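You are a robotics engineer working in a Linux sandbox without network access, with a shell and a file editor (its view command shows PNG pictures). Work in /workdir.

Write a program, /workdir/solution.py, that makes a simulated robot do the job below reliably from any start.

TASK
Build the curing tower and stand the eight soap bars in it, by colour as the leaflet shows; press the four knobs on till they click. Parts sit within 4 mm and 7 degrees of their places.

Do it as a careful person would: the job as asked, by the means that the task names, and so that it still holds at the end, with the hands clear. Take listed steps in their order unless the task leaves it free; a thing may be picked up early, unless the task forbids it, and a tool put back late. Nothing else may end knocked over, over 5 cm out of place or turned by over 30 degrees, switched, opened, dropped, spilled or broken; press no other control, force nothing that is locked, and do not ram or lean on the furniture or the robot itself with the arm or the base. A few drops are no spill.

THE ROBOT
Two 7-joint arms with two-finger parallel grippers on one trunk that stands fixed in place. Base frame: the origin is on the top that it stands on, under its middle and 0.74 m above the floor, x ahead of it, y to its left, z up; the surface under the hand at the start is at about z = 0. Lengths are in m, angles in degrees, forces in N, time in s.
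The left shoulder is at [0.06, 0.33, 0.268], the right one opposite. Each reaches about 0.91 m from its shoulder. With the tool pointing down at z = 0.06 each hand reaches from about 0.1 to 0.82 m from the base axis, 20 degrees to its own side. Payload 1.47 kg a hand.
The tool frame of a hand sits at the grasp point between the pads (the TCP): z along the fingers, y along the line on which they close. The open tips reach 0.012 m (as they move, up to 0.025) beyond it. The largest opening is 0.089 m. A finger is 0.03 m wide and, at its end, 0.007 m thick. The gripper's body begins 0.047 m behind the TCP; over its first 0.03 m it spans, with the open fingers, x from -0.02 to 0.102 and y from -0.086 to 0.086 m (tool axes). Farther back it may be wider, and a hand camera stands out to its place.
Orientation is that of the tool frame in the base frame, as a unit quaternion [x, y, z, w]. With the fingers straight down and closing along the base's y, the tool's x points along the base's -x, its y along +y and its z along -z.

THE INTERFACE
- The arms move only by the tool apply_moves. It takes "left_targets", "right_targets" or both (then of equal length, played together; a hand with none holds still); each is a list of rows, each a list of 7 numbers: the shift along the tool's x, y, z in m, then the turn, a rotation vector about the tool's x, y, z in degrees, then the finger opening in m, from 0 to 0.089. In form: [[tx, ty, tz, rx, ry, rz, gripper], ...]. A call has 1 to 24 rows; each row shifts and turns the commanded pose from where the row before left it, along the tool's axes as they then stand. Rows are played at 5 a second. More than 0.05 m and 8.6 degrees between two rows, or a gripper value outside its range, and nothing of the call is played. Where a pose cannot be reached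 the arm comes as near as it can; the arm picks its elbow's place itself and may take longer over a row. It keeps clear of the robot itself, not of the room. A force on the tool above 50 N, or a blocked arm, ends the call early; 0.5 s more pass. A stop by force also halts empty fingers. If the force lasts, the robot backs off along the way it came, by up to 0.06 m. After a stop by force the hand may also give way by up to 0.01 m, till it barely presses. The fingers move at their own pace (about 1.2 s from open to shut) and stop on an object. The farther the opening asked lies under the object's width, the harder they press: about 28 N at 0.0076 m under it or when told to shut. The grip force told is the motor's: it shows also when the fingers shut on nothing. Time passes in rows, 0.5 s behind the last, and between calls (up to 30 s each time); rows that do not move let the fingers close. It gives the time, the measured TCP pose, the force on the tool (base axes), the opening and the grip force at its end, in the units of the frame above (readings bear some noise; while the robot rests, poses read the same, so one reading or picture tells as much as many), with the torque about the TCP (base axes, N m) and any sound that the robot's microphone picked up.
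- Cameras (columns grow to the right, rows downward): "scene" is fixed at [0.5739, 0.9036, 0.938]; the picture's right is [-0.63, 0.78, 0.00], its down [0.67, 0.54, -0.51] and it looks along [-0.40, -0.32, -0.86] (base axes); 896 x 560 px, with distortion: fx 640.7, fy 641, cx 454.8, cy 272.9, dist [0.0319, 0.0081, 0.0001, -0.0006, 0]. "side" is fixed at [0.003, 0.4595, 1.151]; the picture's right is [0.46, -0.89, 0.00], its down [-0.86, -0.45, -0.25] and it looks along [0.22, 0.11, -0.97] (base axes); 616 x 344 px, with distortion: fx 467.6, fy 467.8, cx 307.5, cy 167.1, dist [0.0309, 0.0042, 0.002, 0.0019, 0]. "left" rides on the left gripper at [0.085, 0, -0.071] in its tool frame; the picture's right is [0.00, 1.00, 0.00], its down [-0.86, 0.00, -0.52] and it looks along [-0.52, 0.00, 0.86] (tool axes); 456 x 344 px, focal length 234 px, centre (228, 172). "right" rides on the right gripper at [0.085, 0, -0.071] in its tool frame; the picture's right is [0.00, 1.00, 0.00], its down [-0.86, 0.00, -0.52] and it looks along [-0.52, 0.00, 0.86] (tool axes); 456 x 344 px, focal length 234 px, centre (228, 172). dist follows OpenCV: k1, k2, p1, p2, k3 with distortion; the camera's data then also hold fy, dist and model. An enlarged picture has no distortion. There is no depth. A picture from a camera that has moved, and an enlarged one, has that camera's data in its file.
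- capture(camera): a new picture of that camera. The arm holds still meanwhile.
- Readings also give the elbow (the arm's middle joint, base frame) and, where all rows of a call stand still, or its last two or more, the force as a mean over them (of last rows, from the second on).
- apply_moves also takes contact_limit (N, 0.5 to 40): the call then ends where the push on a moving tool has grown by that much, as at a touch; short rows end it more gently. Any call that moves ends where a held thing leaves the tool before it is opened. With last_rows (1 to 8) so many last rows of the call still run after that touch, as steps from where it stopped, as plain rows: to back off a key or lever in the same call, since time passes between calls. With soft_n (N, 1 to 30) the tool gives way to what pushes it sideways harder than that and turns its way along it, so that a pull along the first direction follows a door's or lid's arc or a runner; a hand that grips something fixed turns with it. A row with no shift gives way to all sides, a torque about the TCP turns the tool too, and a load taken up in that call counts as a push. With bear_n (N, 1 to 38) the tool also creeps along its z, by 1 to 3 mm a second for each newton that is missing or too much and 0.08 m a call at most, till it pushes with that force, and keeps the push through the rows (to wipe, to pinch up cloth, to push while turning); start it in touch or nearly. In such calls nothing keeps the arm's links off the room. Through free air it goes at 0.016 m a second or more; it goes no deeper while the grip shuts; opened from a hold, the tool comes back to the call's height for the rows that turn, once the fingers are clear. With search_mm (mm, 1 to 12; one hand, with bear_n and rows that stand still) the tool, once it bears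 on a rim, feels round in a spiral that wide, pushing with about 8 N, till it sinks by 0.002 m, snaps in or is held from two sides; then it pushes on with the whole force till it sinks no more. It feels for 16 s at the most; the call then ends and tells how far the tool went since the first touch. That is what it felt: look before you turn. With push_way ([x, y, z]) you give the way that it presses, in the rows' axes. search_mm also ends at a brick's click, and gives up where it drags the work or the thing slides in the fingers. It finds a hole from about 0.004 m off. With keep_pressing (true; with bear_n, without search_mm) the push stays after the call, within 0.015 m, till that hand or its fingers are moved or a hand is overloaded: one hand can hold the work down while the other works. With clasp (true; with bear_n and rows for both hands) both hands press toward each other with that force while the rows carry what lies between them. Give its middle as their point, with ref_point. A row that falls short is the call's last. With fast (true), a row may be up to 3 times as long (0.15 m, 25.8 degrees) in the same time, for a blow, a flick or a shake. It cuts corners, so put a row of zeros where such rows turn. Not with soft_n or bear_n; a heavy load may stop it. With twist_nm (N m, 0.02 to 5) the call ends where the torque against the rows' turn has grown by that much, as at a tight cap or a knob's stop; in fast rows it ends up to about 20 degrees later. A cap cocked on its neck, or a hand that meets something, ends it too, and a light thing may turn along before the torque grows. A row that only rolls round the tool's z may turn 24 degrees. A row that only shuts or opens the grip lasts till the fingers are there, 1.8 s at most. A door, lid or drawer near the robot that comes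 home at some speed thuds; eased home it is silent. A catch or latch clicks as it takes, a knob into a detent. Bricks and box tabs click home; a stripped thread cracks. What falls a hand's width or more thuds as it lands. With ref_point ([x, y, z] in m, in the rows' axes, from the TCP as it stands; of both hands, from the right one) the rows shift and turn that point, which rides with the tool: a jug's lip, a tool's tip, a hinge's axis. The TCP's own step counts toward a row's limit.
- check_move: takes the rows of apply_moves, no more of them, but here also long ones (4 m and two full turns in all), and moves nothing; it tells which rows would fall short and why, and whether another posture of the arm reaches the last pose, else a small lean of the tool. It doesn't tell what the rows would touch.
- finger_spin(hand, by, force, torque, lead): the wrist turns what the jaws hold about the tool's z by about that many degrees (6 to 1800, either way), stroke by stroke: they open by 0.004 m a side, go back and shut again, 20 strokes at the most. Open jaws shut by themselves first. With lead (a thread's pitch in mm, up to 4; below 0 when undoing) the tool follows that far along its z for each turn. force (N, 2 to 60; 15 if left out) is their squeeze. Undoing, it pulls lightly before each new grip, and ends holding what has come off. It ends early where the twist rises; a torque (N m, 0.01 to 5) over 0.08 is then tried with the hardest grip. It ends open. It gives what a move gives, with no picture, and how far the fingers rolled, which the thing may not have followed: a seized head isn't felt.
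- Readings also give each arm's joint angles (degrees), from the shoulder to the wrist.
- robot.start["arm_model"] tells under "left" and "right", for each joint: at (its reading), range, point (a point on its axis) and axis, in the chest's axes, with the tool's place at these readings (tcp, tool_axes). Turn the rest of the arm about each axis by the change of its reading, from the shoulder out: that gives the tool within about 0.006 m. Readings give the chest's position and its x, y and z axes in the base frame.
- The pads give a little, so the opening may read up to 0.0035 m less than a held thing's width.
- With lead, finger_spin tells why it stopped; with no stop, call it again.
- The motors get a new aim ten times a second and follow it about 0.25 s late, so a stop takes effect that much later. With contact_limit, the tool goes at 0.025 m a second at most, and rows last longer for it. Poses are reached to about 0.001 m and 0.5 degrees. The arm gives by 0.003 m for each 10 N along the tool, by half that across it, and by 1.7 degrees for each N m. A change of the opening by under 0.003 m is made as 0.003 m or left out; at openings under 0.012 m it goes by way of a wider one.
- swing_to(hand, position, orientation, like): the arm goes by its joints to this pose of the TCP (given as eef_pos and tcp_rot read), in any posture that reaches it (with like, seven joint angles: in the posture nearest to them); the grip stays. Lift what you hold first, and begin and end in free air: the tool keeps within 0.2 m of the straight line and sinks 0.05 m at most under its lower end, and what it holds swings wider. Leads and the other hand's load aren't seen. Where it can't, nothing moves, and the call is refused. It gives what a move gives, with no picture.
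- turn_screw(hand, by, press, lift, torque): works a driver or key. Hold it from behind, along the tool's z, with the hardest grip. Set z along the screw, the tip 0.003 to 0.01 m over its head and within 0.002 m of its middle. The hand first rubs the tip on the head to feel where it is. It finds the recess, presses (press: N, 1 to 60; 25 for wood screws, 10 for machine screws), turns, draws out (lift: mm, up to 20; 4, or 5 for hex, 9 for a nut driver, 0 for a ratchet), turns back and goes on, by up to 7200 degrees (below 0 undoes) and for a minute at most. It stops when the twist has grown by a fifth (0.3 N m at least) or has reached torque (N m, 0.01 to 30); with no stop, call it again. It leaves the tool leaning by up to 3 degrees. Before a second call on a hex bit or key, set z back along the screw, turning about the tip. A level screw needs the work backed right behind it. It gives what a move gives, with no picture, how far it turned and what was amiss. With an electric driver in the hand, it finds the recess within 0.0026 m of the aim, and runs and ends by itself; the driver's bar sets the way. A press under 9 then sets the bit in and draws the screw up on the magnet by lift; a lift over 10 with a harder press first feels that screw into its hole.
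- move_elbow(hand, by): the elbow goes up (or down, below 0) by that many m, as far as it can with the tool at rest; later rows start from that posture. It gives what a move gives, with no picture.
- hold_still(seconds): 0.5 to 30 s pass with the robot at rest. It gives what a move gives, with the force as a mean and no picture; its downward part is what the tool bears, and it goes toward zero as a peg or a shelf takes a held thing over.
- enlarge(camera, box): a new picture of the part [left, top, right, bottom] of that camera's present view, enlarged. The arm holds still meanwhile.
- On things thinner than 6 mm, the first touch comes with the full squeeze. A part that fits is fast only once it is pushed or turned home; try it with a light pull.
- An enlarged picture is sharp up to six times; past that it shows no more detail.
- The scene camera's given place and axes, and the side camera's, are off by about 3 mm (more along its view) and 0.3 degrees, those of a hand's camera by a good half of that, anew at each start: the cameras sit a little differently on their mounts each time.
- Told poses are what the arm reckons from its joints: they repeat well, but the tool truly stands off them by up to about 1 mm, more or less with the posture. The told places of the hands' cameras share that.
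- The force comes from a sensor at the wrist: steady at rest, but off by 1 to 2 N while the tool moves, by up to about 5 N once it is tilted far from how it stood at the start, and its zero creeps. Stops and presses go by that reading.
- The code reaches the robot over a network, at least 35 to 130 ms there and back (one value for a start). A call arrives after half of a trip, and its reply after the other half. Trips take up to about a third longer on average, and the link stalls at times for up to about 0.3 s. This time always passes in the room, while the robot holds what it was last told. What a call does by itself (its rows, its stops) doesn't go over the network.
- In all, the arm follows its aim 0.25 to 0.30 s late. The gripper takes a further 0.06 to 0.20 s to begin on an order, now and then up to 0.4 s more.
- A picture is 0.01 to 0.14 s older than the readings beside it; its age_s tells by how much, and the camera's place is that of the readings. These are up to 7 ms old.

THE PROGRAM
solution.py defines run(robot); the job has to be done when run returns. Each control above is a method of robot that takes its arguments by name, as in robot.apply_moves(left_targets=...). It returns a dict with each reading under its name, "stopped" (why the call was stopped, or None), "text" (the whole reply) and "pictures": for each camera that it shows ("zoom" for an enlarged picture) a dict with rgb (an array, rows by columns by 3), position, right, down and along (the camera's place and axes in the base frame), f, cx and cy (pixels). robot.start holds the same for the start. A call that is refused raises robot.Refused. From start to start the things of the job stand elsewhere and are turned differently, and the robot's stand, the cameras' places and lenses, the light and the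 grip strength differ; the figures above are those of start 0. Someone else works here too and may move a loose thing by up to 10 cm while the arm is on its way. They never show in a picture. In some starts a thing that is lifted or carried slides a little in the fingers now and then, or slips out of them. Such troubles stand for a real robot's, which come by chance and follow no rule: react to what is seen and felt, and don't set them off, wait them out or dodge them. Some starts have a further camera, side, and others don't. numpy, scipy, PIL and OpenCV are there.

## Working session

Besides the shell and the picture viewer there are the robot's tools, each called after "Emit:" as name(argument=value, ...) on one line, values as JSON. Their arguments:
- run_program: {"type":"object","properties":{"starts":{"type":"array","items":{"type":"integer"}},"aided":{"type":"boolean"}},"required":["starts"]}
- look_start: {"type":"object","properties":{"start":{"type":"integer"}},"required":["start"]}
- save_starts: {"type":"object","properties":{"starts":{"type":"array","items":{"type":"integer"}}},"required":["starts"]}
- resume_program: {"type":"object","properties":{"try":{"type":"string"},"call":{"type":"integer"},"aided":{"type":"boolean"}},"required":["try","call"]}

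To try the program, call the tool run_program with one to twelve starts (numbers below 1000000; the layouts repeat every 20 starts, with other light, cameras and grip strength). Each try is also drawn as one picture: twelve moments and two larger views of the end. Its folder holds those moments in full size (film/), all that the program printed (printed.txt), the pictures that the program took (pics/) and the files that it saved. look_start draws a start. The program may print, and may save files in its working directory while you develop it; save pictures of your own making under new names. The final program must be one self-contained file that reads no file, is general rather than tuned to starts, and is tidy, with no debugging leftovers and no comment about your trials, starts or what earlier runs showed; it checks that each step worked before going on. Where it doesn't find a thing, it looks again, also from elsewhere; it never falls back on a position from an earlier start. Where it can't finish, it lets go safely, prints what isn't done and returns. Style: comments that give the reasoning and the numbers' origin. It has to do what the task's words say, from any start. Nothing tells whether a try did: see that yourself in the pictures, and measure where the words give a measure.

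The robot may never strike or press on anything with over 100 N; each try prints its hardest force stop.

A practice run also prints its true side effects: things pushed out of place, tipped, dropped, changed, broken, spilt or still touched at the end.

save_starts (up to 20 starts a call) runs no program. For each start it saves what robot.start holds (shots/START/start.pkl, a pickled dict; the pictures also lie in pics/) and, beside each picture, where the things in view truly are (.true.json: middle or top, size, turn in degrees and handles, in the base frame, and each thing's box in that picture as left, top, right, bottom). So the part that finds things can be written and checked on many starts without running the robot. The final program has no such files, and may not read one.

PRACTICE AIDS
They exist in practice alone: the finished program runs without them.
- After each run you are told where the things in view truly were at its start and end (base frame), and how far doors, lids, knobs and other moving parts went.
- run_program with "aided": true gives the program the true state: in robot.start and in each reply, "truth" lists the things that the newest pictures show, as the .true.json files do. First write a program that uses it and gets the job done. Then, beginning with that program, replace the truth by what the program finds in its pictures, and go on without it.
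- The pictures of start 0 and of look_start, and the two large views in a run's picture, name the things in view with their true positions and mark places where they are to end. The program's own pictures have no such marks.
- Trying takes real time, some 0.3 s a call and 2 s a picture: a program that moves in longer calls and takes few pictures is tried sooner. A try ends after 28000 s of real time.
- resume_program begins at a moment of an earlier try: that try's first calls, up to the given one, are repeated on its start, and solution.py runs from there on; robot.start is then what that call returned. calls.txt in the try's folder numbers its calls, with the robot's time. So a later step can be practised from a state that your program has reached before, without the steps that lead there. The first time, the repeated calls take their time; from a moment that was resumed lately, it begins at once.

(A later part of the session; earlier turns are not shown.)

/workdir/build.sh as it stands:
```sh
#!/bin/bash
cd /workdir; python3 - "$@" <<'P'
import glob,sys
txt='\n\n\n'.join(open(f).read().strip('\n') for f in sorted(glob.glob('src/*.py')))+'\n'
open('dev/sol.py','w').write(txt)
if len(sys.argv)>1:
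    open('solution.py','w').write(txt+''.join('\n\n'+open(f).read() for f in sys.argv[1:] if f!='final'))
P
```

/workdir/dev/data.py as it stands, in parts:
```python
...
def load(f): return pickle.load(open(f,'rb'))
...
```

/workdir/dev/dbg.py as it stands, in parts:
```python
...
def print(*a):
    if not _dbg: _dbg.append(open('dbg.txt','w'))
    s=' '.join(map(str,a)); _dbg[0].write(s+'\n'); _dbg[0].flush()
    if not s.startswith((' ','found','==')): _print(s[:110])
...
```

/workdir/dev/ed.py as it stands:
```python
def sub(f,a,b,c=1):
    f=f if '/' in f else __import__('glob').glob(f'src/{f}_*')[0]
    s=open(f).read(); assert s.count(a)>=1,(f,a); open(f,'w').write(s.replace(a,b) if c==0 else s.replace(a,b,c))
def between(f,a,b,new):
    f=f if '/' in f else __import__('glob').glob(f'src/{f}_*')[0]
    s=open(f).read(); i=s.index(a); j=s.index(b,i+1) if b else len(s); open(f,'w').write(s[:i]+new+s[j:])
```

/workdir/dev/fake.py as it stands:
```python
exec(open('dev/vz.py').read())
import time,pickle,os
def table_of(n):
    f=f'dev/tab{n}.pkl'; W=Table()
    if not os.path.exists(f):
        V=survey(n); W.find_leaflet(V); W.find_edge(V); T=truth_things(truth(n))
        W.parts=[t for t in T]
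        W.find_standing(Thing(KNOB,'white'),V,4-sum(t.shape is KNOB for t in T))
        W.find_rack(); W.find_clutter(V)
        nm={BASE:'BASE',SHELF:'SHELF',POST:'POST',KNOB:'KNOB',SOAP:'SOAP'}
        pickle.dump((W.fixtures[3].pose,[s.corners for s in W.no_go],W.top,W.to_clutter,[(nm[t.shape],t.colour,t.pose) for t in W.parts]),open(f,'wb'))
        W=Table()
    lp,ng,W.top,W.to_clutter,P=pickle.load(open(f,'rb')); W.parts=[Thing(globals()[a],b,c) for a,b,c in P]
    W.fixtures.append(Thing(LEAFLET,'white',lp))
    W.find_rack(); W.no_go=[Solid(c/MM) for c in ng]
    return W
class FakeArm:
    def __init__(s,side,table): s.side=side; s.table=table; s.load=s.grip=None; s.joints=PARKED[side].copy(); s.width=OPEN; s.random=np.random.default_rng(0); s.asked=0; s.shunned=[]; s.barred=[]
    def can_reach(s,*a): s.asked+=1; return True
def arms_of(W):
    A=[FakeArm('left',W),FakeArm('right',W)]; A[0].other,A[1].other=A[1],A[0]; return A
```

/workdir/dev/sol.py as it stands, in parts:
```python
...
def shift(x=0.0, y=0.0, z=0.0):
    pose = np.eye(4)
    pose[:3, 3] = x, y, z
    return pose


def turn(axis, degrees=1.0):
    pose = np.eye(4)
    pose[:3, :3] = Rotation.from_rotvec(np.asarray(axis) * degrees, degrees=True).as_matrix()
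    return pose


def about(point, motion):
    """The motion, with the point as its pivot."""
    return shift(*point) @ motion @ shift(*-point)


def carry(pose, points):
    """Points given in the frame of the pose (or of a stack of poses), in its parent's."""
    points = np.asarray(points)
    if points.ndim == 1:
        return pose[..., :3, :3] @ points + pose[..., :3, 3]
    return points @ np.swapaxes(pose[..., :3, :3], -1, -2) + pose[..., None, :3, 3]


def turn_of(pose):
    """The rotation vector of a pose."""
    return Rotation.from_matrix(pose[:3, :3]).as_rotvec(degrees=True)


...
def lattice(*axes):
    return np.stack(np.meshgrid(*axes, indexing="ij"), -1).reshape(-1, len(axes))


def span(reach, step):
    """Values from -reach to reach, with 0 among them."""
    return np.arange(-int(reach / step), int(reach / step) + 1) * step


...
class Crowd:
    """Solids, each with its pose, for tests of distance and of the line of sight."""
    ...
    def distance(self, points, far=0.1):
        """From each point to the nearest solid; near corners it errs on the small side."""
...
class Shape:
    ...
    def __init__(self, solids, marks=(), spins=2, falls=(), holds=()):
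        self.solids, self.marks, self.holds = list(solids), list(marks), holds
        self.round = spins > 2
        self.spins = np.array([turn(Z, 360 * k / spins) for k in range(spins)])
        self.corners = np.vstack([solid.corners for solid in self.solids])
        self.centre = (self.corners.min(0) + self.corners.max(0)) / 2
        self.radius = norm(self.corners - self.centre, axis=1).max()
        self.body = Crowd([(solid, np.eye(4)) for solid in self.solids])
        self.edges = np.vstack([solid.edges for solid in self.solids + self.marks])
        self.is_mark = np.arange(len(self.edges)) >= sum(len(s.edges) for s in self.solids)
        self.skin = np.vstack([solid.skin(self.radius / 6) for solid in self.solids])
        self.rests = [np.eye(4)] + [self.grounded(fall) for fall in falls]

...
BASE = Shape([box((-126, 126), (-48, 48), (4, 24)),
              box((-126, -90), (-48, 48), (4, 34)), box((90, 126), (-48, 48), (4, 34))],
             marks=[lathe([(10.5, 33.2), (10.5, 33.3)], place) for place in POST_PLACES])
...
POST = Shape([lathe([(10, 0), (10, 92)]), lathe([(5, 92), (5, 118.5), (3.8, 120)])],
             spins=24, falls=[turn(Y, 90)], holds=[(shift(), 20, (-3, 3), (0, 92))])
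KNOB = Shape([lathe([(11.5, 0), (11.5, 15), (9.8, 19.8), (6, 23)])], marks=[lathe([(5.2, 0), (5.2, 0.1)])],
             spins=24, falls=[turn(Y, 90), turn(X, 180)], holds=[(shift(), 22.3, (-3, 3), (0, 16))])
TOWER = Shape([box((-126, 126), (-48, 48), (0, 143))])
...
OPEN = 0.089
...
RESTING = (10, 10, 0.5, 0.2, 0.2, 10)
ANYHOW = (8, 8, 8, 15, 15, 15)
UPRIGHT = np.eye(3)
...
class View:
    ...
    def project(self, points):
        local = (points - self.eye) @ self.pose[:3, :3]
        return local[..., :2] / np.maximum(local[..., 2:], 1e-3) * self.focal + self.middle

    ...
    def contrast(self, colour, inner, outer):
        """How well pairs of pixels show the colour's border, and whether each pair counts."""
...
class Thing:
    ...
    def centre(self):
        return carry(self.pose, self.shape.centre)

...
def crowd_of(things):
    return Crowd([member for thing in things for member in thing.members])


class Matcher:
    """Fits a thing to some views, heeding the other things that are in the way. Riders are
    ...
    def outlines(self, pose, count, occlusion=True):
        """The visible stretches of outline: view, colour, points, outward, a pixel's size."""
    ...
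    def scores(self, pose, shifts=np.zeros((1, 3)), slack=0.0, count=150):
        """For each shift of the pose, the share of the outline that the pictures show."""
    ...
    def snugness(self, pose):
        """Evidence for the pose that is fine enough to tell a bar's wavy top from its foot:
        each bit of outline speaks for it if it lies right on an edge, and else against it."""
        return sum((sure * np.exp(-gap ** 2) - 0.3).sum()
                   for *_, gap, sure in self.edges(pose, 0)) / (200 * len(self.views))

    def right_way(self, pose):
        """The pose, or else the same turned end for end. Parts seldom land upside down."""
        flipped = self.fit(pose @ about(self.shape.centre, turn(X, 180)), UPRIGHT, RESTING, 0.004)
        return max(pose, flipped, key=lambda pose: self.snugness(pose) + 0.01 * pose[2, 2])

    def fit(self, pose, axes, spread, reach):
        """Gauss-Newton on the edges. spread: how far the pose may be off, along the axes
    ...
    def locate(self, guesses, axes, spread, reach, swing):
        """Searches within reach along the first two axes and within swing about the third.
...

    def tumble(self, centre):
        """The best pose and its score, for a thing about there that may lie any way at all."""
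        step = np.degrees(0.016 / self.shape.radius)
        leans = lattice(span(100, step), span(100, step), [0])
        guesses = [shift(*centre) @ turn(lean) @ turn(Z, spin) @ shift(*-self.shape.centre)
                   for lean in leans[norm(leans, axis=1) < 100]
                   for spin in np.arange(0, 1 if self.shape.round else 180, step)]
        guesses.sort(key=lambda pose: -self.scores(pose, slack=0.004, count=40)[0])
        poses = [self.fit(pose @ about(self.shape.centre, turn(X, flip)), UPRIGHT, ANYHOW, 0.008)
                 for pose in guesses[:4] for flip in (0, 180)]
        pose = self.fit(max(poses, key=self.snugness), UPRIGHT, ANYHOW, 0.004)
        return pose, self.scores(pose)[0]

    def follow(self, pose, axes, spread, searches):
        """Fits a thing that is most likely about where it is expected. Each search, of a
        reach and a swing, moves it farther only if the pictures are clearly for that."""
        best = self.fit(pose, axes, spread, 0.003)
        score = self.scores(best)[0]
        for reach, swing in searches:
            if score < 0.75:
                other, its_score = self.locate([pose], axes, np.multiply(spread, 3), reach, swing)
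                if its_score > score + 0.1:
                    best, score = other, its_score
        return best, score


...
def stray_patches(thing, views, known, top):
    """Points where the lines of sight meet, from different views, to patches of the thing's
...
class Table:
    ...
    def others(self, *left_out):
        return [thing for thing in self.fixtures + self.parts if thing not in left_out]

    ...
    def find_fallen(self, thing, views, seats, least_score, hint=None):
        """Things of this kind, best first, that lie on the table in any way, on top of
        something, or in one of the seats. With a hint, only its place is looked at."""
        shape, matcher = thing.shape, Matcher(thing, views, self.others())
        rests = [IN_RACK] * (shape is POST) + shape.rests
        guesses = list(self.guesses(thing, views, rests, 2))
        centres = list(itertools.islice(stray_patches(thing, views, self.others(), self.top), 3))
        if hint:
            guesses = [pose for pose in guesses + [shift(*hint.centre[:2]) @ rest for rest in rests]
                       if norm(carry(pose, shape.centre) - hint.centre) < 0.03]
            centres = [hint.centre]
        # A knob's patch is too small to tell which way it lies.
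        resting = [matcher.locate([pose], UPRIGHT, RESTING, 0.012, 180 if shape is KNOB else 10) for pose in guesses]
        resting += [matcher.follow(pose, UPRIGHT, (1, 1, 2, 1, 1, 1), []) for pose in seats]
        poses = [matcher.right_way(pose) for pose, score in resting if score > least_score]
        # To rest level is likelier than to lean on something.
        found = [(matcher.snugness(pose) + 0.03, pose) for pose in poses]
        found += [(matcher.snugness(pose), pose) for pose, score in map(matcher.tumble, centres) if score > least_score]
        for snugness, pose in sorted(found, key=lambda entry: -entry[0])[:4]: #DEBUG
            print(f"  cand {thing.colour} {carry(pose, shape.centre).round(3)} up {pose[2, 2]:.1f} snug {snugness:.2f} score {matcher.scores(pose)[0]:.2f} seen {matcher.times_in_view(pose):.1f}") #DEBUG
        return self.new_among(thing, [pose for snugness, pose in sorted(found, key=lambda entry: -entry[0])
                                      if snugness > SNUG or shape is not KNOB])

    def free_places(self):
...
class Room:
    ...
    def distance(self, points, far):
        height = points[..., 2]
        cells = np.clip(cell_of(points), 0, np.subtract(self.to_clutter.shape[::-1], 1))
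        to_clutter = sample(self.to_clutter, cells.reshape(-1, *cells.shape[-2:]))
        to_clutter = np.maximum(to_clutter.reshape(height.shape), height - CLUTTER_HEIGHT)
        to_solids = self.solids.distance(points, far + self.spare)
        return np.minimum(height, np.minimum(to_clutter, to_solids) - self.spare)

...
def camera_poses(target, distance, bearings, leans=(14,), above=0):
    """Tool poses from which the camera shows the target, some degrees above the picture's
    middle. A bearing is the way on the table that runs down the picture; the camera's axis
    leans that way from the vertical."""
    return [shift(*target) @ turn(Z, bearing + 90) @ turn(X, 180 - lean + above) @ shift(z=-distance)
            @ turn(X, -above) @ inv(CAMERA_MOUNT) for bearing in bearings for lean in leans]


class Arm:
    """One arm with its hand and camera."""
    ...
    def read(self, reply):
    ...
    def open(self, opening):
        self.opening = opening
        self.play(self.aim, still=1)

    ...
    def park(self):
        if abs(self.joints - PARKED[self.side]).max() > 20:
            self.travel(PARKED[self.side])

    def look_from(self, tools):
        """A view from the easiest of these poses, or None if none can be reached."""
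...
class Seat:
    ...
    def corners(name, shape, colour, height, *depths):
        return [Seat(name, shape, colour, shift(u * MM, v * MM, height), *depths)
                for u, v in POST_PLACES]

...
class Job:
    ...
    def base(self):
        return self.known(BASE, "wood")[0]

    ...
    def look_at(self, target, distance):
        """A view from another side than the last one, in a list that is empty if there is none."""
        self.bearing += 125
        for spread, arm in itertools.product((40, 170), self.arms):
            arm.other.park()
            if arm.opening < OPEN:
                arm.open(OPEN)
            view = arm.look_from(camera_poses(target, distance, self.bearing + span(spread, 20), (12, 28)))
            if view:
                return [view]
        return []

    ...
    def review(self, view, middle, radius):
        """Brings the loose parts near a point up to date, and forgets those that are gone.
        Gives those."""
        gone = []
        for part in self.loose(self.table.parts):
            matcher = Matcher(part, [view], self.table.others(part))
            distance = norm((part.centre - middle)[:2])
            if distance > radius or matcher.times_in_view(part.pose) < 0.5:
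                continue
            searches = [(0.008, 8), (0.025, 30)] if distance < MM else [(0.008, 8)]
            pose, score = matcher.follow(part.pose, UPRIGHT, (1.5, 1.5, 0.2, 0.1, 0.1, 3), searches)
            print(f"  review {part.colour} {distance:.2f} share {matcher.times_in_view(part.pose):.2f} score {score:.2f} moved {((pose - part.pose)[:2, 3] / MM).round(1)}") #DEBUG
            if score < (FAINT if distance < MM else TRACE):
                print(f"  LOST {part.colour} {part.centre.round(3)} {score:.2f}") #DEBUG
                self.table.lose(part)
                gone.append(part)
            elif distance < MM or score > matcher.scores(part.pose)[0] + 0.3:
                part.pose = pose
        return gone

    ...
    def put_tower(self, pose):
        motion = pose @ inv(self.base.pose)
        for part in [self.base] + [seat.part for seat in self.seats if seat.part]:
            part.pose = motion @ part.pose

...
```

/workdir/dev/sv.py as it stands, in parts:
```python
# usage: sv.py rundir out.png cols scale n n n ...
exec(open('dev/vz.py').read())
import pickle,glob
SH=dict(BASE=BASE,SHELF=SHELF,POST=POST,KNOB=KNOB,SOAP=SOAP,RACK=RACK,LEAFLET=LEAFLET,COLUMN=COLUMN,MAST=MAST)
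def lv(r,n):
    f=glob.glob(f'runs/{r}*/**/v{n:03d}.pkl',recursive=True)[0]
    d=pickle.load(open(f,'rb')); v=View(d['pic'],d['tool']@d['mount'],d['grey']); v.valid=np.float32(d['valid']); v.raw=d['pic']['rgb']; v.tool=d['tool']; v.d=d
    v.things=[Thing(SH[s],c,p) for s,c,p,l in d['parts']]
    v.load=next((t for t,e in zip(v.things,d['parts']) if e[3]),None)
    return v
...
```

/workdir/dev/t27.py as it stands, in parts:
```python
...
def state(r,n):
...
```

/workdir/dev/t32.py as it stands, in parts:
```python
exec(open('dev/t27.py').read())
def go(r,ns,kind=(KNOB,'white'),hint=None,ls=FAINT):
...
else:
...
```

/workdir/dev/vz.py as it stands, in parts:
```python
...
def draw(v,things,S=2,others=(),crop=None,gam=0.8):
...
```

```bash
cd /workdir; export OMP_NUM_THREADS=1; cat > dev/after.sh <<'E'
#!/bin/bash
# after.sh RUN_startK pattern lines chars : condensed log after a pattern
grep -A${3:-150} "$2" runs/$1/dbg.txt | grep -v "review\|load score\|tower score\|seated" | cut -c1-120 | tr '\n' ';' | sed 's/  */ /g; s/ cpu=[0-9]*//g; s/ t=[0-9]*//g; s/\]; \[v/ /g; s/ score / /g' | cut -c1-${4:-1500}; echo
E
chmod +x dev/after.sh; dev/after.sh 031_start74 "DROP knob" 100 1500; dev/after.sh 031_start73 "DROP post" 200 2000; grep -B8 -A12 "post: the part did not go in" runs/031_start73/dbg.txt | grep -v "review\|cand" | cut -c1-110
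```

```text
DROP knob lift at [0.305 0.282 0.138]; heard thud apply_moves;knob: the part slipped out of the fingers; [v74 75]; cand white [0.314 0.106 0.012] up 1.0 snug 0.19 0.89 seen 2.0; cand white [ 0.259 -0.105 0.012] up -0.0 snug 0.16 0.87 seen 1.0; cand white [0.315 0.11 0.011] up 0.0 snug 0.12 0.71 seen 2.0; cand white [ 0.356 -0.098 0.011] up 0.0 snug 0.09 0.88 seen 1.0; [v76 77 78]; cand white [0.315 0.106 0.012] up 1.0 snug 0.19 0.77 seen 3.0; cand white [0.315 0.106 0.013] up 0.9 snug 0.09 0.65 seen 3.0; cand white [0.314 0.107 0.011] up 0.0 snug 0.04 0.51 seen 3.0; CONFIRMED; take left at [0.315 0.106 0.012] width 0.0223 tool [ 0. 0. 27.] tilt 0; [v79 80] TRUE [ 0.2 0.7 -0.1] tilt 0; [v81] TRUE [ 0.2 -0.1 -0.3] tilt 0; touch at [ 1.1 -0.4 2.9]; knob top at [0.2 0.2 2.4] tilt 0; heard snap apply_moves; pressed 20 [3.1 0.9 1. ];== knob [-0.108 0.031]; take left at [0.128 0.204 0.011] width 0.0223 tool [-5. 0. 31.] tilt 15; [v82 83 84]; touch at [-0.3 0.7 2.4]; knob top at [0.6 0.1 2.8] tilt 0; heard snap apply_moves; pressed 20 [2.4 1.1 1. ];== knob [ 0.108 -0.031]; take left at [0.445 0.318 0.011] width 0.0223 tool [-9. 0. 30.] tilt 15; [v85 86] TRUE [-0.6 0.2 -1. ] tilt 0; [v87] TRUE [-0.4 1.2 -0.8] tilt 0; touch at [0.6 0.8 1.7]; knob top at [0.6 0.4 2.2] tilt 0; heard snap apply_moves; pressed 20 [2.5 2.9 0.6];== knob [0.108 0.031]; take left at [0.067 0.426 0.012] width 0.0223 tool [-8. 0. 31.] tilt 22; [v88];DROP knob lift at [0.068 0.425 0.128]; heard thud apply_moves;k

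DROP post swing at [0.289 0.208 0.239]; heard thud apply_moves;post: the part slipped out of the fingers; [v49 50]; cand brown [0.236 0.123 0.012] up 1.0 snug 0.13 0.68 seen 1.4; cand brown [0.216 0.073 0.019] up 1.0 snug 0.11 0.61 seen 1.4; cand brown [0.287 0.274 0.01 ] up 0.0 snug 0.05 0.65 seen 1.0; cand brown [0.28 0.272 0.01 ] up 0.0 snug 0.05 0.65 seen 1.0; [v51 52 53]; NOT CONFIRMED; [v54 55 56]; NOT CONFIRMED; [v57]; cand brown [ 0.182 -0.124 0.01 ] up 0.0 snug 0.05 0.65 seen 0.8; [v58]; RISE fell short; [v59 60]; NOT CONFIRMED; [v61]; cand brown [ 0.182 -0.124 0.01 ] up 0.0 snug 0.05 0.65 seen 0.8; cand brown [0.49 0.269 0.031] up 0.7 snug 0.04 0.60 seen 1.9; [v62 63 64]; NOT CONFIRMED; [v65 66 67 68]; cand brown [0.254 0.402 0.06 ] up 1.0 snug 0.01 0.90 seen 0.5; cand brown [ 0.202 -0.213 0.01 ] up -0.0 snug -0.13 0.62 seen 0.4; [v69]; cand brown [0.254 0.402 0.06 ] up 1.0 snug -0.01 0.74 seen 0.5; cand brown [ 0.275 -0.174 0.01 ] up -0.0 snug -0.05 0.51 seen 1.0; cand brown [ 0.246 -0.173 0.01 ] up -0.0 snug -0.07 0.53 seen 0.9; cand brown [ 0.202 -0.213 0.01 ] up -0.0 snug -0.08 0.50 seen 0.4; [v70 71 72]; NOT CONFIRMED; [v73 74 75]; NOT CONFIRMED; [v76 77]; cand brown [0.254 0.398 0.06 ] up 1.0 snug -0.01 0.67 seen 0.6; cand brown [ 0.186 -0.163 0.01 ] up 0.0 snug -0.02 0.71 seen 1.0; cand brown [ 0.184 -0.114 0.01 ] up 0.0 snug -0.03 0.50 seen 0.9; cand brown [ 0.186 -0.22 0.01 ] up 0.0 snug -0.04 0.68 seen 0.8; [v78]; cand brown [0.254 0.398 0.06 ] up 1.0 snug -0.01 0.68 seen 0.7; cand brown [ 0.186 -0.163 0.01 ] up 0.0 snug -0.02 0.71 seen 1.0; cand brown [ 0.184 -0.114 0.01 ] up 0.0 snug -0.03 0.50 seen 0.9; cand brown [ 0.186 -0.22 0.01 ] up 0.0 snug -0.04 0.68 seen 0.8; [v79]; cand brown [ 0.185 -0.162 0.01 ] up 0.0 snug 0.07 0.70 seen 1.0; cand brown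 [ 0.184 -0.12 0.01 ] up 0.0 snug 0.05 0.71 seen 0.8; cand brown [ 0.186 -0.22 0.01 ] up 0.0 snug 0.05 0.68 seen 0.8; [v80]; cand brown [0.254 0.396 0.06 ] up 1.0 snug -0.02 0.62 seen 0.7; [v81 82]; 

  load score 1.74 shift [ 0.  -0.3  0. ] turn -0.2
  tower score 0.91 shift [ 0.3 -0.1  0.1] turn -0.02
  [v191 t=2617 cpu=1529] TRUE [27.6  0.8  0.3] tilt 180
  load score 1.55 shift [ 0.  -0.4 -0. ] turn 0.1
  tower score 0.85 shift [-0.3 -0.4  0.5] turn -0.09
  touch at [ 0.2  0.6 28.3]
  PUSH to [ 0.3  0.4 28.1]
  SEARCH False to [-4.4  2.9 26.3]
post: the part did not go in
GAVE UP
```

```bash
cd /workdir; export OMP_NUM_THREADS=1; python3 - <<'E'
import pickle,glob
r='031_start73'; last=None
for n in range(49,192):
    d=pickle.load(open(f'/workdir/runs/{r}/v{n:03d}.pkl','rb'))
    s=[(o['centre'],o['tilt']) for o in d['truth'] or [] if 'post' in o['name'] and 'knob' not in o['name'] and abs(o['centre'][2]-.072)>.003 and abs(o['centre'][2]-.066)>.002]
    if s and s!=last: print(n,s,end='; '); last=s
E
echo; grep -n -B14 -A3 "  CONFIRMED" runs/031_start73/dbg.txt | tail -24 | grep -v review | cut -c1-120; tail -22 runs/031_start74/dbg.txt | grep -v review | cut -c1-120; python3 dev/sv.py 031_start73 dev/o.png 3 1 49 50 57 186 187 188
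```

```text
49 [([0.324, 0.271, 0.027], 82)]; 187 [([0.207, 0.602, 0.104], 89)]; 188 [([0.207, 0.602, 0.01], 90)]; 190 [([0.184, 0.407, 0.136], 180)]; 191 [([0.184, 0.408, 0.08], 180)]; 
93-  cand purple [0.394 0.598 0.023] up 1.0 snug 0.14 score 0.79 seen 3.0
94:  CONFIRMED
95-  take left at [0.394 0.598 0.023] width 0.022 tool [ 0.  7. 51.] tilt 15
96-  [v25 t=246 cpu=103]
--
611-  [v181 t=2496 cpu=1484]
612-  NOT CONFIRMED
613-  [v182 t=2510 cpu=1494]
617-  cand brown [0.301 0.272 0.01 ] up 0.0 snug 0.04 score 0.68 seen 1.0
618-  cand brown [0.237 0.122 0.013] up 1.0 snug 0.04 score 0.47 seen 2.0
619-  cand brown [0.311 0.273 0.01 ] up -0.0 snug 0.04 score 0.65 seen 1.0
620-  cand brown [ 0.213 -0.188  0.01 ] up 0.0 snug 0.03 score 0.44 seen 0.8
621-  [v183 t=2531 cpu=1509]
622-  [v184 t=2534 cpu=1510]
623-  [v185 t=2538 cpu=1510]
624-  cand brown [0.296 0.268 0.022] up -0.1 snug 0.05 score 0.60 seen 2.4
625:  CONFIRMED
626-  take left at [0.296 0.268 0.022] width 0.02 tool [19.  0. 63.] tilt 0
627-  [v186 t=2563 cpu=1525]
  load score 1.67 shift [-0.  -1.1  0. ] turn -0.1
  tower score 0.81 shift [-0.7 -0.1  0.3] turn -0.05
  [v87 t=902 cpu=206] TRUE [-0.4  1.2 -0.8] tilt 0
  load score 1.73 shift [ 0.  -0.2  0. ] turn -0.1
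  tower score 0.82 shift [0.1 0.2 0.1] turn -0.07
  touch at [0.6 0.8 1.7]
  knob top at [0.6 0.4 2.2] tilt 0
    heard snap apply_moves
  pressed 20 [2.5 2.9 0.6]
== knob [0.108 0.031]
  take left at [0.067 0.426 0.012] width 0.0223 tool [-8.  0. 31.] tilt 22
  [v88 t=932 cpu=210]
DROP knob lift at [0.068 0.425 0.128]
    heard thud apply_moves
knob: the part slipped out of the fingers
  [v89 t=950 cpu=210]
  [v90 t=959 cpu=211]
  cand white [0.059 0.422 0.012] up 1.0 snug 0.30 score 0.84 seen 2.0
  cand white [0.061 0.425 0.011] up 0.0 snug 0.19 score 0.74 seen 2.0
  cand white [0.225 0.061 0.011] up -0.0 snug -0.03 score 0.63 seen 1.2
  cand white [ 0.288 -0.016  0.011] up -0.0 snug -0.08 score 0.84 seen 0.8
```

View /workdir/dev/o.png

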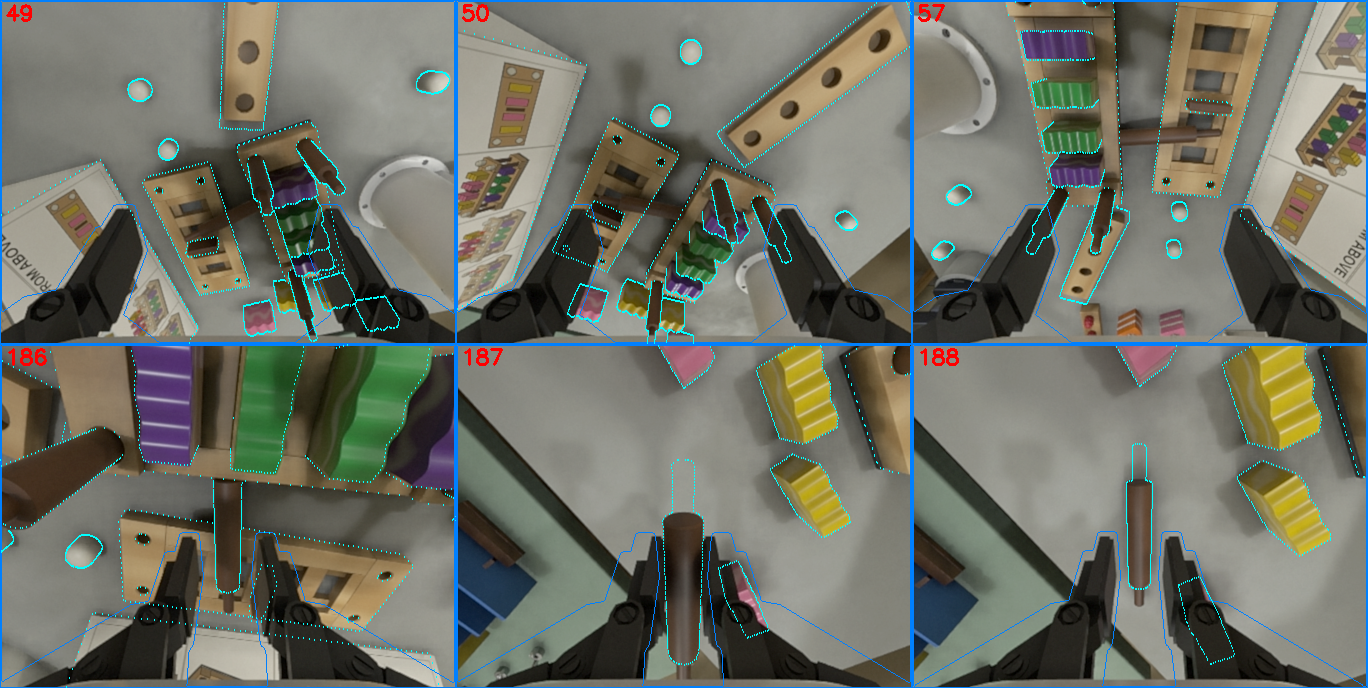

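```bash
cd /workdir; export OMP_NUM_THREADS=1; cat > /tmp/e.py <<'E'
exec(open('dev/ed.py').read())
sub('c','''        self.body = Crowd(''','''        # Turned end for end about the middle of its main solid, it looks much the same.
        self.flip = about(self.solids[0].corners[:, 2].max() / 2 * Z, turn(X, 180))
        self.body = Crowd(''')
sub('d','pose @ about(self.shape.centre, turn(X, 180)), UPRIGHT, RESTING','pose @ self.shape.flip, UPRIGHT, RESTING')
sub('d','/ (200 * len(self.views))','/ (200 * max(len(self.views), 1))')
between('d','    def tumble','    def follow','''    def tumble(self, centre):
        """The likeliest poses for a thing about there that may lie any way at all."""
        step = np.degrees(0.016 / self.shape.radius)
        leans = lattice(span(100, step), span(100, step), [0])
        guesses = [shift(*centre) @ turn(lean) @ turn(Z, spin) @ shift(*-self.shape.centre)
                   for lean in leans[norm(leans, axis=1) < 100]
                   for spin in np.arange(0, 1 if self.shape.round else 180, step)]
        return sorted(guesses, key=lambda pose: -self.scores(pose, slack=0.004, count=40)[0])[:4]

    def fit_freely(self, guesses):
        """The snuggest fit to be had from the guesses, either way round, and its score."""
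        poses = [self.fit(pose, UPRIGHT, ANYHOW, 0.008) for pose in guesses]
        poses += [self.fit(pose @ self.shape.flip, UPRIGHT, ANYHOW, 0.008) for pose in poses]
        pose = self.fit(max(poses, key=self.snugness), UPRIGHT, ANYHOW, 0.004)
        return pose, self.scores(pose)[0]

''')
between('e','        centres = list(itertools.islice(stray','        for snugness, pose in sorted(found','''        if hint:
            guesses = [pose for pose in guesses + [shift(*hint.centre[:2]) @ rest for rest in rests]
                       if norm(carry(pose, shape.centre) - hint.centre) < 0.03]
            tumbles = [matcher.tumble(hint.centre) + [shift(z=z) @ hint.pose for z in (0, 0.01, 0.02, 0.03)]]
        else:
            patches = stray_patches(thing, views, self.others(), self.top)
            tumbles = [matcher.tumble(centre) for centre in itertools.islice(patches, 3)]
        # A knob's patch is too small to tell which way it lies.
        resting = [matcher.locate([pose], UPRIGHT, RESTING, 0.012, 180 if shape is KNOB else 10) for pose in guesses]
        resting += [matcher.follow(pose, UPRIGHT, (1, 1, 2, 1, 1, 1), []) for pose in seats]
        poses = [matcher.right_way(pose) for pose, score in resting if score > least_score]
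        # To rest level is likelier than to lean on something.
        found = [(matcher.snugness(pose) + 0.03, pose) for pose in poses]
        found += [(matcher.snugness(pose), pose) for pose, score in map(matcher.fit_freely, tumbles)
                  if score > least_score and carry(pose, shape.corners)[:, 2].min() > -0.005]
''')
sub('i','''        for spread, arm in itertools.product((40, 170), self.arms):
            arm.other.park()
            if arm.opening < OPEN:
                arm.open(OPEN)
            view = arm.look_from(camera_poses(target, distance, self.bearing + span(spread, 20), (12, 28)))
''','''        for arm, farther, spread in itertools.product(self.arms, (0, 0.1), (40, 170)):
            arm.other.park()
            if arm.opening < OPEN:
                arm.open(OPEN)
            view = arm.look_from(camera_poses(target, distance + farther, self.bearing + span(spread, 20), (12, 28)))
''')
sub('i','''            print(f"  review {part''','''            flipped, its_score = matcher.follow(pose @ part.shape.flip, UPRIGHT, (1.5, 1.5, 0.2, 0.1, 0.1, 3), [])
            if part.shape is POST and abs(pose[2, 2]) < 0.5 and its_score > score + 0.05:
                # A lying post's pin may have been hidden so far.
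                pose, score = flipped, its_score
            print(f"  review {part''')
E
python3 /tmp/e.py; ./build.sh; cat > /tmp/t.py <<'E'
import sys; sys.argv=['x','none']
exec(open('dev/t32.py').read().split("if sys.argv")[0])
K=(POST,'brown')
go('031_start73',(49,50),K); go('031_start73',(49,50,57),K); go('031_start73',(183,184,185),K,hint=(.3,.27))
v,W,a=state('031_start73',188); p=min([t for t in W.parts if t.shape is POST],key=lambda t:t.centre[2]); M=Matcher(p,[v],W.others(p))
print(M.follow(p.pose,UPRIGHT,(1.5,1.5,.2,.1,.1,3),[])[1],M.follow(p.pose@POST.flip,UPRIGHT,(1.5,1.5,.2,.1,.1,3),[])[1])
E
python3 /tmp/t.py & python3 dev/t32.py b | cut -c1-100; wait
```

```text
# 031_start73 (49, 50)
  cand brown [0.31 0.28 0.01] up -0.0 snug 0.05 score 0.67 seen 1.0
  cand brown [0.29 0.27 0.01] up -0.0 snug 0.03 score 0.64 seen 0.8
[[0.307, 0.279, 0.01], [0.287, 0.274, 0.01]] 13
# 031_start73 (49, 50, 57)
  cand brown [ 0.18 -0.12  0.01] up 0.0 snug 0.05 score 0.65 seen 0.8
[[0.182, -0.124, 0.01]] 17
# 031_start73 (183, 184, 185)
  cand brown [0.32 0.27 0.03] up 0.1 snug 0.10 score 0.64 seen 2.9
  cand brown [0.32 0.28 0.01] up -0.0 snug -0.00 score 0.51 seen 1.4
[[0.323, 0.271, 0.026], [0.32, 0.279, 0.01]] 13
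0.7430438995361328 0.9604470056431894
# 030_start70 (67, 68)
  cand white [0.26 0.19 0.13] up 1.0 snug 0.33 score 0.91 seen 2.0
  cand white [0.26 0.19 0.13] up 1.0 snug 0.31 score 0.91 seen 2.0
  cand white [0.48 0.3  0.01] up 1.0 snug 0.04 score 0.70 seen 0.5
  cand white [0.48 0.37 0.01] up 1.0 snug 0.03 score 0.64 seen 0.5
[[0.256, 0.19, 0.133], [0.257, 0.19, 0.134]] 20
# 030_start70 (67, 68, 69)
  cand white [0.26 0.19 0.13] up 1.0 snug 0.31 score 0.92 seen 3.0
  cand white [0.26 0.19 0.13] up 1.0 snug 0.28 score 0.92 seen 3.0
  cand white [0.48 0.36 0.01] up 0.0 snug 0.07 score 0.58 seen 0.4
  cand white [0.49 0.3  0.01] up 0.0 snug 0.06 score 0.45 seen 0.3
[[0.257, 0.19, 0.134], [0.257, 0.19, 0.134]] 27
# 029_start64 (60, 61)
  cand white [0.22 0.5  0.13] up 1.0 snug 0.23 score 0.73 seen 2.0
  cand white [0.22 0.5  0.13] up 1.0 snug 0.20 score 0.72 seen 2.0
  cand white [0.23 0.46 0.12] up -0.1 snug 0.10 score 0.76 seen 1.0
  cand white [0.24 0.42 0.11] up 0.6 snug 0.04 score 0.47 seen 0.3
[[0.217, 0.5, 0.134], [0.217, 0.5, 0.134]] 18
# 029_start62 (84, 85)
  cand pink [0.2  0.39 0.14] up 1.0 snug 0.13 score 0.78 seen 1.2
  cand pink [0.2  0.39 0.14] up -0.9 snug 0.00 score 0.59 seen 1.7
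[[0.198, 0.389, 0.137], [0.2, 0.39, 0.142]] 14
# 029_start61 (74, 75, 76)
  cand white [ 0.38 -0.2   0.01] up 0.0 snug 0.05 score 0.66 seen 1.0
  cand white [ 0.39 -0.22  0.01] up 1.0 snug 0.04 score 0.68 seen 1.0
  cand white [ 0.39 -0.22  0.01] up 1.0 snug 0.04 score 0.68 seen 1.0
  cand white [ 0.33 -0.18  0.01] up -0.0 snug 0.04 score 0.47 seen 1.0
[] 21
```

```bash
cd /workdir; export OMP_NUM_THREADS=1; cat > /tmp/e.py <<'E'
exec(open('dev/ed.py').read())
between('i','            flipped, its_score = matcher.follow','            print(f"  review {part','''            if part.shape is POST and abs(pose[2, 2]) < 0.5:
                # A lying post's pin may have been hidden so far.
                flipped, its_score = matcher.follow(pose @ POST.flip, UPRIGHT, spread, [])
                if its_score > score + 0.05:
                    pose, score = flipped, its_score
''')
sub('i','pose, score = matcher.follow(part.pose, UPRIGHT, (1.5, 1.5, 0.2, 0.1, 0.1, 3), searches)','pose, score = matcher.follow(part.pose, UPRIGHT, spread, searches)')
sub('i','''        gone = []
        for part in self.loose''','''        gone, spread = [], (1.5, 1.5, 0.2, 0.1, 0.1, 3)
        for part in self.loose''')
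E
python3 /tmp/e.py; cat > dev/scn3.py <<'E'
# practice only: the belief about the tower is shifted, as if someone had moved it
_st={}
_wo=Job.work_on
def _work(self,seat):
    if seat in _st['plan']:
        _st['plan'].remove(seat); r=_st['rng']; a=r.uniform(-2,2); d=r.uniform(.03,.09)
        m=shift(d*np.cos(a),d*np.sin(a))@about(self.base.centre,turn(Z,r.uniform(-20,20)))
        print(f'SHIFT {seat.name} {d:.2f} {a:.1f} {turn_of(m)[2]:.0f}'); self.put_tower(m@self.base.pose)
    _wo(self,seat)
Job.work_on=_work
_in=Job.__init__
def _init(self,robot):
    _in(self,robot); rng=_st['rng']=np.random.default_rng(int(robot.start['pictures']['scene']['rgb'].sum()))
    _st['plan']=[self.seats[k] for k in (rng.integers(3),4+rng.integers(4),13+rng.integers(3))]
Job.__init__=_init
_lk2=Arm.look
def _look2(self):
    if _n[0]>125: raise SystemExit
    return _lk2(self)
Arm.look=_look2
_run2=run
def run(robot):
    try: _run2(robot)
    except SystemExit: print('GAVE UP')
E
./build.sh dev/dbg.py dev/scn3.py; python3 -c "import solution"
```

```text
(no output)
```

Emit:
run_program(starts=[75,76], aided=true)

```text
start 75: the program ran to its end; ended at 1361 s after 671 calls; force stops 0; side effects: tw bar7 is still touched; picture: runs/032_start75/film.png
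truly, at the start (base frame, m): tower base middle [0.214, 0.197, 0.017], turned -87.0 degrees; slatted shelf middle [0.348, 0.148, 0.019], turned -87.0 degrees; tower post middle [0.123, -0.007, 0.066], turned -63.0 degrees; tower post middle [0.146, -0.054, 0.066], turned -63.0 degrees; tower post middle [0.169, -0.1, 0.066], turned -63.0 degrees; tower post middle [0.193, -0.147, 0.066], turned -63.0 degrees; purple soap bar middle [0.183, 0.363, 0.024], turned -92.0 degrees; green soap bar middle [0.389, 0.35, 0.024], turned -1.0 degrees; green soap bar middle [0.109, 0.544, 0.024], turned 92.0 degrees; purple soap bar middle [0.328, 0.468, 0.024], turned -80.0 degrees; yellow soap bar middle [0.116, 0.415, 0.024], turned -106.0 degrees; pink soap bar middle [0.257, 0.539, 0.024], turned -77.0 degrees; pink soap bar middle [0.219, 0.492, 0.024], turned -94.0 degrees; yellow soap bar middle [0.284, 0.417, 0.024], turned 88.0 degrees; post knob middle [0.297, -0.018, 0.012], turned -95.0 degrees; post knob middle [0.12, 0.184, 0.012], turned -74.0 degrees
truly, at the end (base frame, m): tower base middle [0.215, 0.197, 0.017], turned -86.0 degrees; slatted shelf middle [0.214, 0.197, 0.123], turned -86.0 degrees; tower post middle [0.191, 0.087, 0.072], turned -75.0 degrees; tower post middle [0.238, 0.307, 0.072], turned -134.0 degrees; tower post middle [0.177, 0.302, 0.072], turned -29.0 degrees; tower post middle [0.253, 0.091, 0.072], turned -44.0 degrees; purple soap bar middle [0.21, 0.262, 0.041], turned -86.0 degrees; green soap bar middle [0.216, 0.173, 0.041], turned -86.0 degrees; green soap bar middle [0.212, 0.221, 0.041], turned 94.0 degrees; purple soap bar middle [0.218, 0.131, 0.041], turned -86.0 degrees; yellow soap bar middle [0.116, 0.415,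 0.024], turned -106.0 degrees; pink soap bar middle [0.257, 0.539, 0.024], turned -77.0 degrees; pink soap bar middle [0.219, 0.492, 0.024], turned -94.0 degrees; yellow soap bar middle [0.247, 0.192, 0.335], turned 100.0 degrees; post knob middle [0.253, 0.091, 0.132], turned -61.0 degrees; post knob middle [0.177, 0.302, 0.132], turned 35.0 degrees
SHIFT green bar 0.03 0.6 19
green bar: the tower had to be looked at from on high
SHIFT post 0.07 -0.2 -5
post: the hand met something on its way down
post: the hand met something on its way down
post: the hand met something on its way down
post: the hand met something on its way down
post: the hand met something on its way down
post: the hand met something on its way down
post: the part was set down, to be looked at and taken anew
post: the tower had to be looked at from on high
SHIFT yellow bar 0.05 -0.0 9
yellow bar: the tower is not to be seen
yellow bar: the tower is not to be seen
yellow bar: the tower is not to be seen
yellow bar: the tower is not to be seen
yellow bar: the tower is not to be seen
yellow bar: the tower is not to be seen
yellow bar: the tower is not to be seen
yellow bar: the tower is not to be seen
yellow bar: the tower is not to be seen
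GAVE UP

start 76: the program ran to its end; ended at 1723 s after 608 calls; force stops 0; side effects: none; picture: runs/032_start76/film.png
truly, at the start (base frame, m): tower base middle [0.215, 0.4, 0.017], turned -90.0 degrees; slatted shelf middle [0.348, 0.409, 0.019], turned -81.0 degrees; tower post middle [0.275, 0.219, 0.066], turned -97.0 degrees; tower post middle [0.268, 0.167, 0.066], turned -97.0 degrees; tower post middle [0.261, 0.115, 0.066], turned -97.0 degrees; tower post middle [0.255, 0.064, 0.066], turned -97.0 degrees; purple soap bar middle [0.192, 0.567, 0.024], turned 89.0 degrees; green soap bar middle [0.356, 0.628, 0.024], turned -76.0 degrees; green soap bar middle [0.087, 0.687, 0.024], turned -159.0 degrees; purple soap bar middle [0.336, 0.679, 0.024], turned -84.0 degrees; yellow soap bar middle [0.101, 0.534, 0.024], turned 86.0 degrees; pink soap bar middle [0.336, 0.731, 0.024], turned -88.0 degrees; pink soap bar middle [0.169, 0.716, 0.024], turned -94.0 degrees; yellow soap bar middle [0.209, 0.613, 0.024], turned -98.0 degrees; post knob middle [0.157, 0.201, 0.012], turned -92.0 degrees; post knob middle [0.371, 0.1, 0.012], turned 63.0 degrees
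truly, at the end (base frame, m): tower base middle [0.215, 0.4, 0.017], turned -90.0 degrees; slatted shelf middle [0.178, 0.083, 0.081], turned 148.0 degrees; tower post middle [0.246, 0.292, 0.072], turned -21.0 degrees; tower post middle [0.184, 0.292, 0.072], turned 173.0 degrees; tower post middle [0.246, 0.508, 0.072], turned -83.0 degrees; tower post middle [0.271, 0.058, 0.067], turned -97.0 degrees; purple soap bar middle [0.215, 0.334, 0.041], turned 89.0 degrees; green soap bar middle [0.215, 0.377, 0.041], turned 90.0 degrees; green soap bar middle [0.214, 0.423, 0.041], turned 90.0 degrees; purple soap bar middle [0.214, 0.465, 0.041], turned -90.0 degrees; yellow soap bar middle [0.101, 0.534, 0.024], turned 86.0 degrees; pink soap bar middle [0.336, 0.731, 0.024], turned -88.0 degrees; pink soap bar middle [0.169, 0.716, 0.024], turned -94.0 degrees; yellow soap bar middle [0.209, 0.613, 0.024], turned -98.0 degrees; post knob middle [0.157, 0.201, 0.012], turned -92.0 degrees; post knob middle [0.371, 0.1, 0.012], turned 63.0 degrees
SHIFT green bar 0.06 -0.1 -2
green bar: the hand met something on its way down
green bar: the hand met something on its way down
green bar: the part slipped out of the fingers
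green bar: the tower had to be looked at from on high
SHIFT post 0.06 -1.6 -13
post: the tower had to be looked at from on high
post: the part is not to be found
post: the part is not to be found
GAVE UP
```

```bash
cd /workdir
for s in 75 76; do echo "## $s"; grep -A22 "SHIFT" runs/032_start$s/dbg.txt | grep "SHIFT\|tower\|TOWER\|^[a-z]\|\[v\|take\|LOST" | cut -c1-90 | tr '\n' ';' | sed 's/  */ /g; s/ cpu=[0-9]*//g; s/ t=[0-9]*//g; s/ TRUE[^;]*//g; s/ width[^;]*//g; s/SHIFT/\nSHIFT/g' | cut -c1-900; echo; done
```

```text
## 75

SHIFT green bar 0.03 0.6 19; take left at [0.108 0.544 0.024]; [v15]; [v16]; tower score 0.04 shift [-0.4 -0.6 0. ] turn 0.06; [v17]; [v18]; FIND TOWER score 0.91 shift [-28.3 -19.9 0.1] turn -19.36;green bar: the tower had to be looked at from on high; [v19]; [v20]; take left at [0.36 0.341 0.024]; [v21]; [v22];
SHIFT post 0.07 -0.2 -5; take left at [0.348 0.149 0.008]; [v36]; [v37];post: the hand met something on its way down; [v38];post: the hand met something on its way down; [v39];post: the hand met something on its way down; [v40];post: the hand met something on its way down; [v41];post: the hand met something on its way down; [v42];post: the hand met something on its way down; [v43];
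SHIFT yellow bar 0.05 -0.0 9; take left at [0.285 0.417 0.024]; [v97]; [v98]; tower score 0.06 shift [-0.5 -0.2 0. ] turn -0.15; [v99]; [v100]; FIND TOWER score 0.35 shift [-53.1 2.1 0. ] turn -8.72;yellow bar: the tower is not to be seen; [v101]; tower score 0.07 shift [-1.1 0.7 0.1] turn -0.19; [v102]; [v103]; FIND TOWER score 0.35 shift [-53.1 2.1 0. ] turn -8.74;yellow bar: the tower is not to be seen; [v104]; tower score 0.06 shift [-1.4 0.7 0.1] turn -0.06;

## 76

SHIFT green bar 0.06 -0.1 -2; take left at [0.349 0.408 0.008]; [v15]; [v16];green bar: the hand met something on its way down; [v17];green bar: the hand met something on its way down; [v18];green bar: the part slipped out of the fingers; [v19]; [v20]; LOST brown [0.254 0.064 0.066] 0.17;
SHIFT post 0.06 -1.6 -13; take left at [0.277 0.166 0.066]; [v51]; [v52]; tower score 0.00 shift [ 0. 0.4 -0. ] turn 0.02; [v53]; [v54]; FIND TOWER score 0.83 shift [ 0.7 60.5 -0.1] turn 13.29;post: the tower had to be looked at from on high; [v55]; tower score 0.92 shift [ 0.7 0.4 -0. ] turn -0.01; [v56]; tower score 0.80 shift [ 0.2 -0.2 0.1] turn -0.14; [v57]; tower score 0.87 shift [-0.3 -0.2 0. ] turn 0.20;
```

```bash
cd /workdir; export OMP_NUM_THREADS=1; cat > /tmp/t.py <<'E'
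exec(open('dev/t27.py').read())
r='032_start75'; v,W,a=state(r,100); V=[lv(r,99),lv(r,100)]
base=[t for t in W.parts if t.shape is BASE][0]; tower=crowd_of([Thing(TOWER,'wood',base.pose)])
riders=[t for t in W.parts if t is not base and tower.distance(t.centre)<.003]
M=Matcher(base,V,W.others(base),riders); p=shift(.215,.197)@turn(Z,-86.3)
if (p[:3,0]@base.pose[:3,0])<0: p=p@turn(Z,180)
p=M.fit(p,UPRIGHT,RESTING,.003); print(M.scores(p))
for view,colour,pts,out,px in M.outlines(p,150):
    s,c=view.contrast(colour,view.project(pts-out*1.6*px),view.project(pts+out*1.6*px)); 
    if c.sum()>4: print(V.index(view),colour,int(c.sum()),round(float((s*c).sum()/c.sum()),2),end='; ')
m=p@inv(base.pose)
for t in [base]+riders: t.pose=m@t.pose
cv2.imwrite('dev/o.png',np.hstack([draw(x,[base]+riders,1,W.parts) for x in V]))
E
python3 /tmp/t.py
```

```text
[0.35]
0 wood 25 0.02; 0 mark on wood 6 0.01; 0 purple 8 0.27; 0 green 7 0.41; 0 brown 25 0.11; 0 brown 52 0.07; 0 brown 5 0.0; 0 brown 8 -0.01; 0 any 7 0.64; 0 any 12 0.79; 0 any 6 0.81; 0 any 12 0.82; 0 wood 55 0.71; 0 mark on wood 29 0.4; 1 wood 26 -0.03; 1 mark on wood 6 0.06; 1 purple 8 0.21; 1 green 6 0.09; 1 brown 26 0.09; 1 brown 54 0.04; 1 brown 5 0.0; 1 brown 8 0.0; 1 any 8 0.77; 1 any 12 0.93; 1 any 6 0.55; 1 any 12 0.89; 1 wood 56 0.75; 1 mark on wood 32 0.43; 
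```

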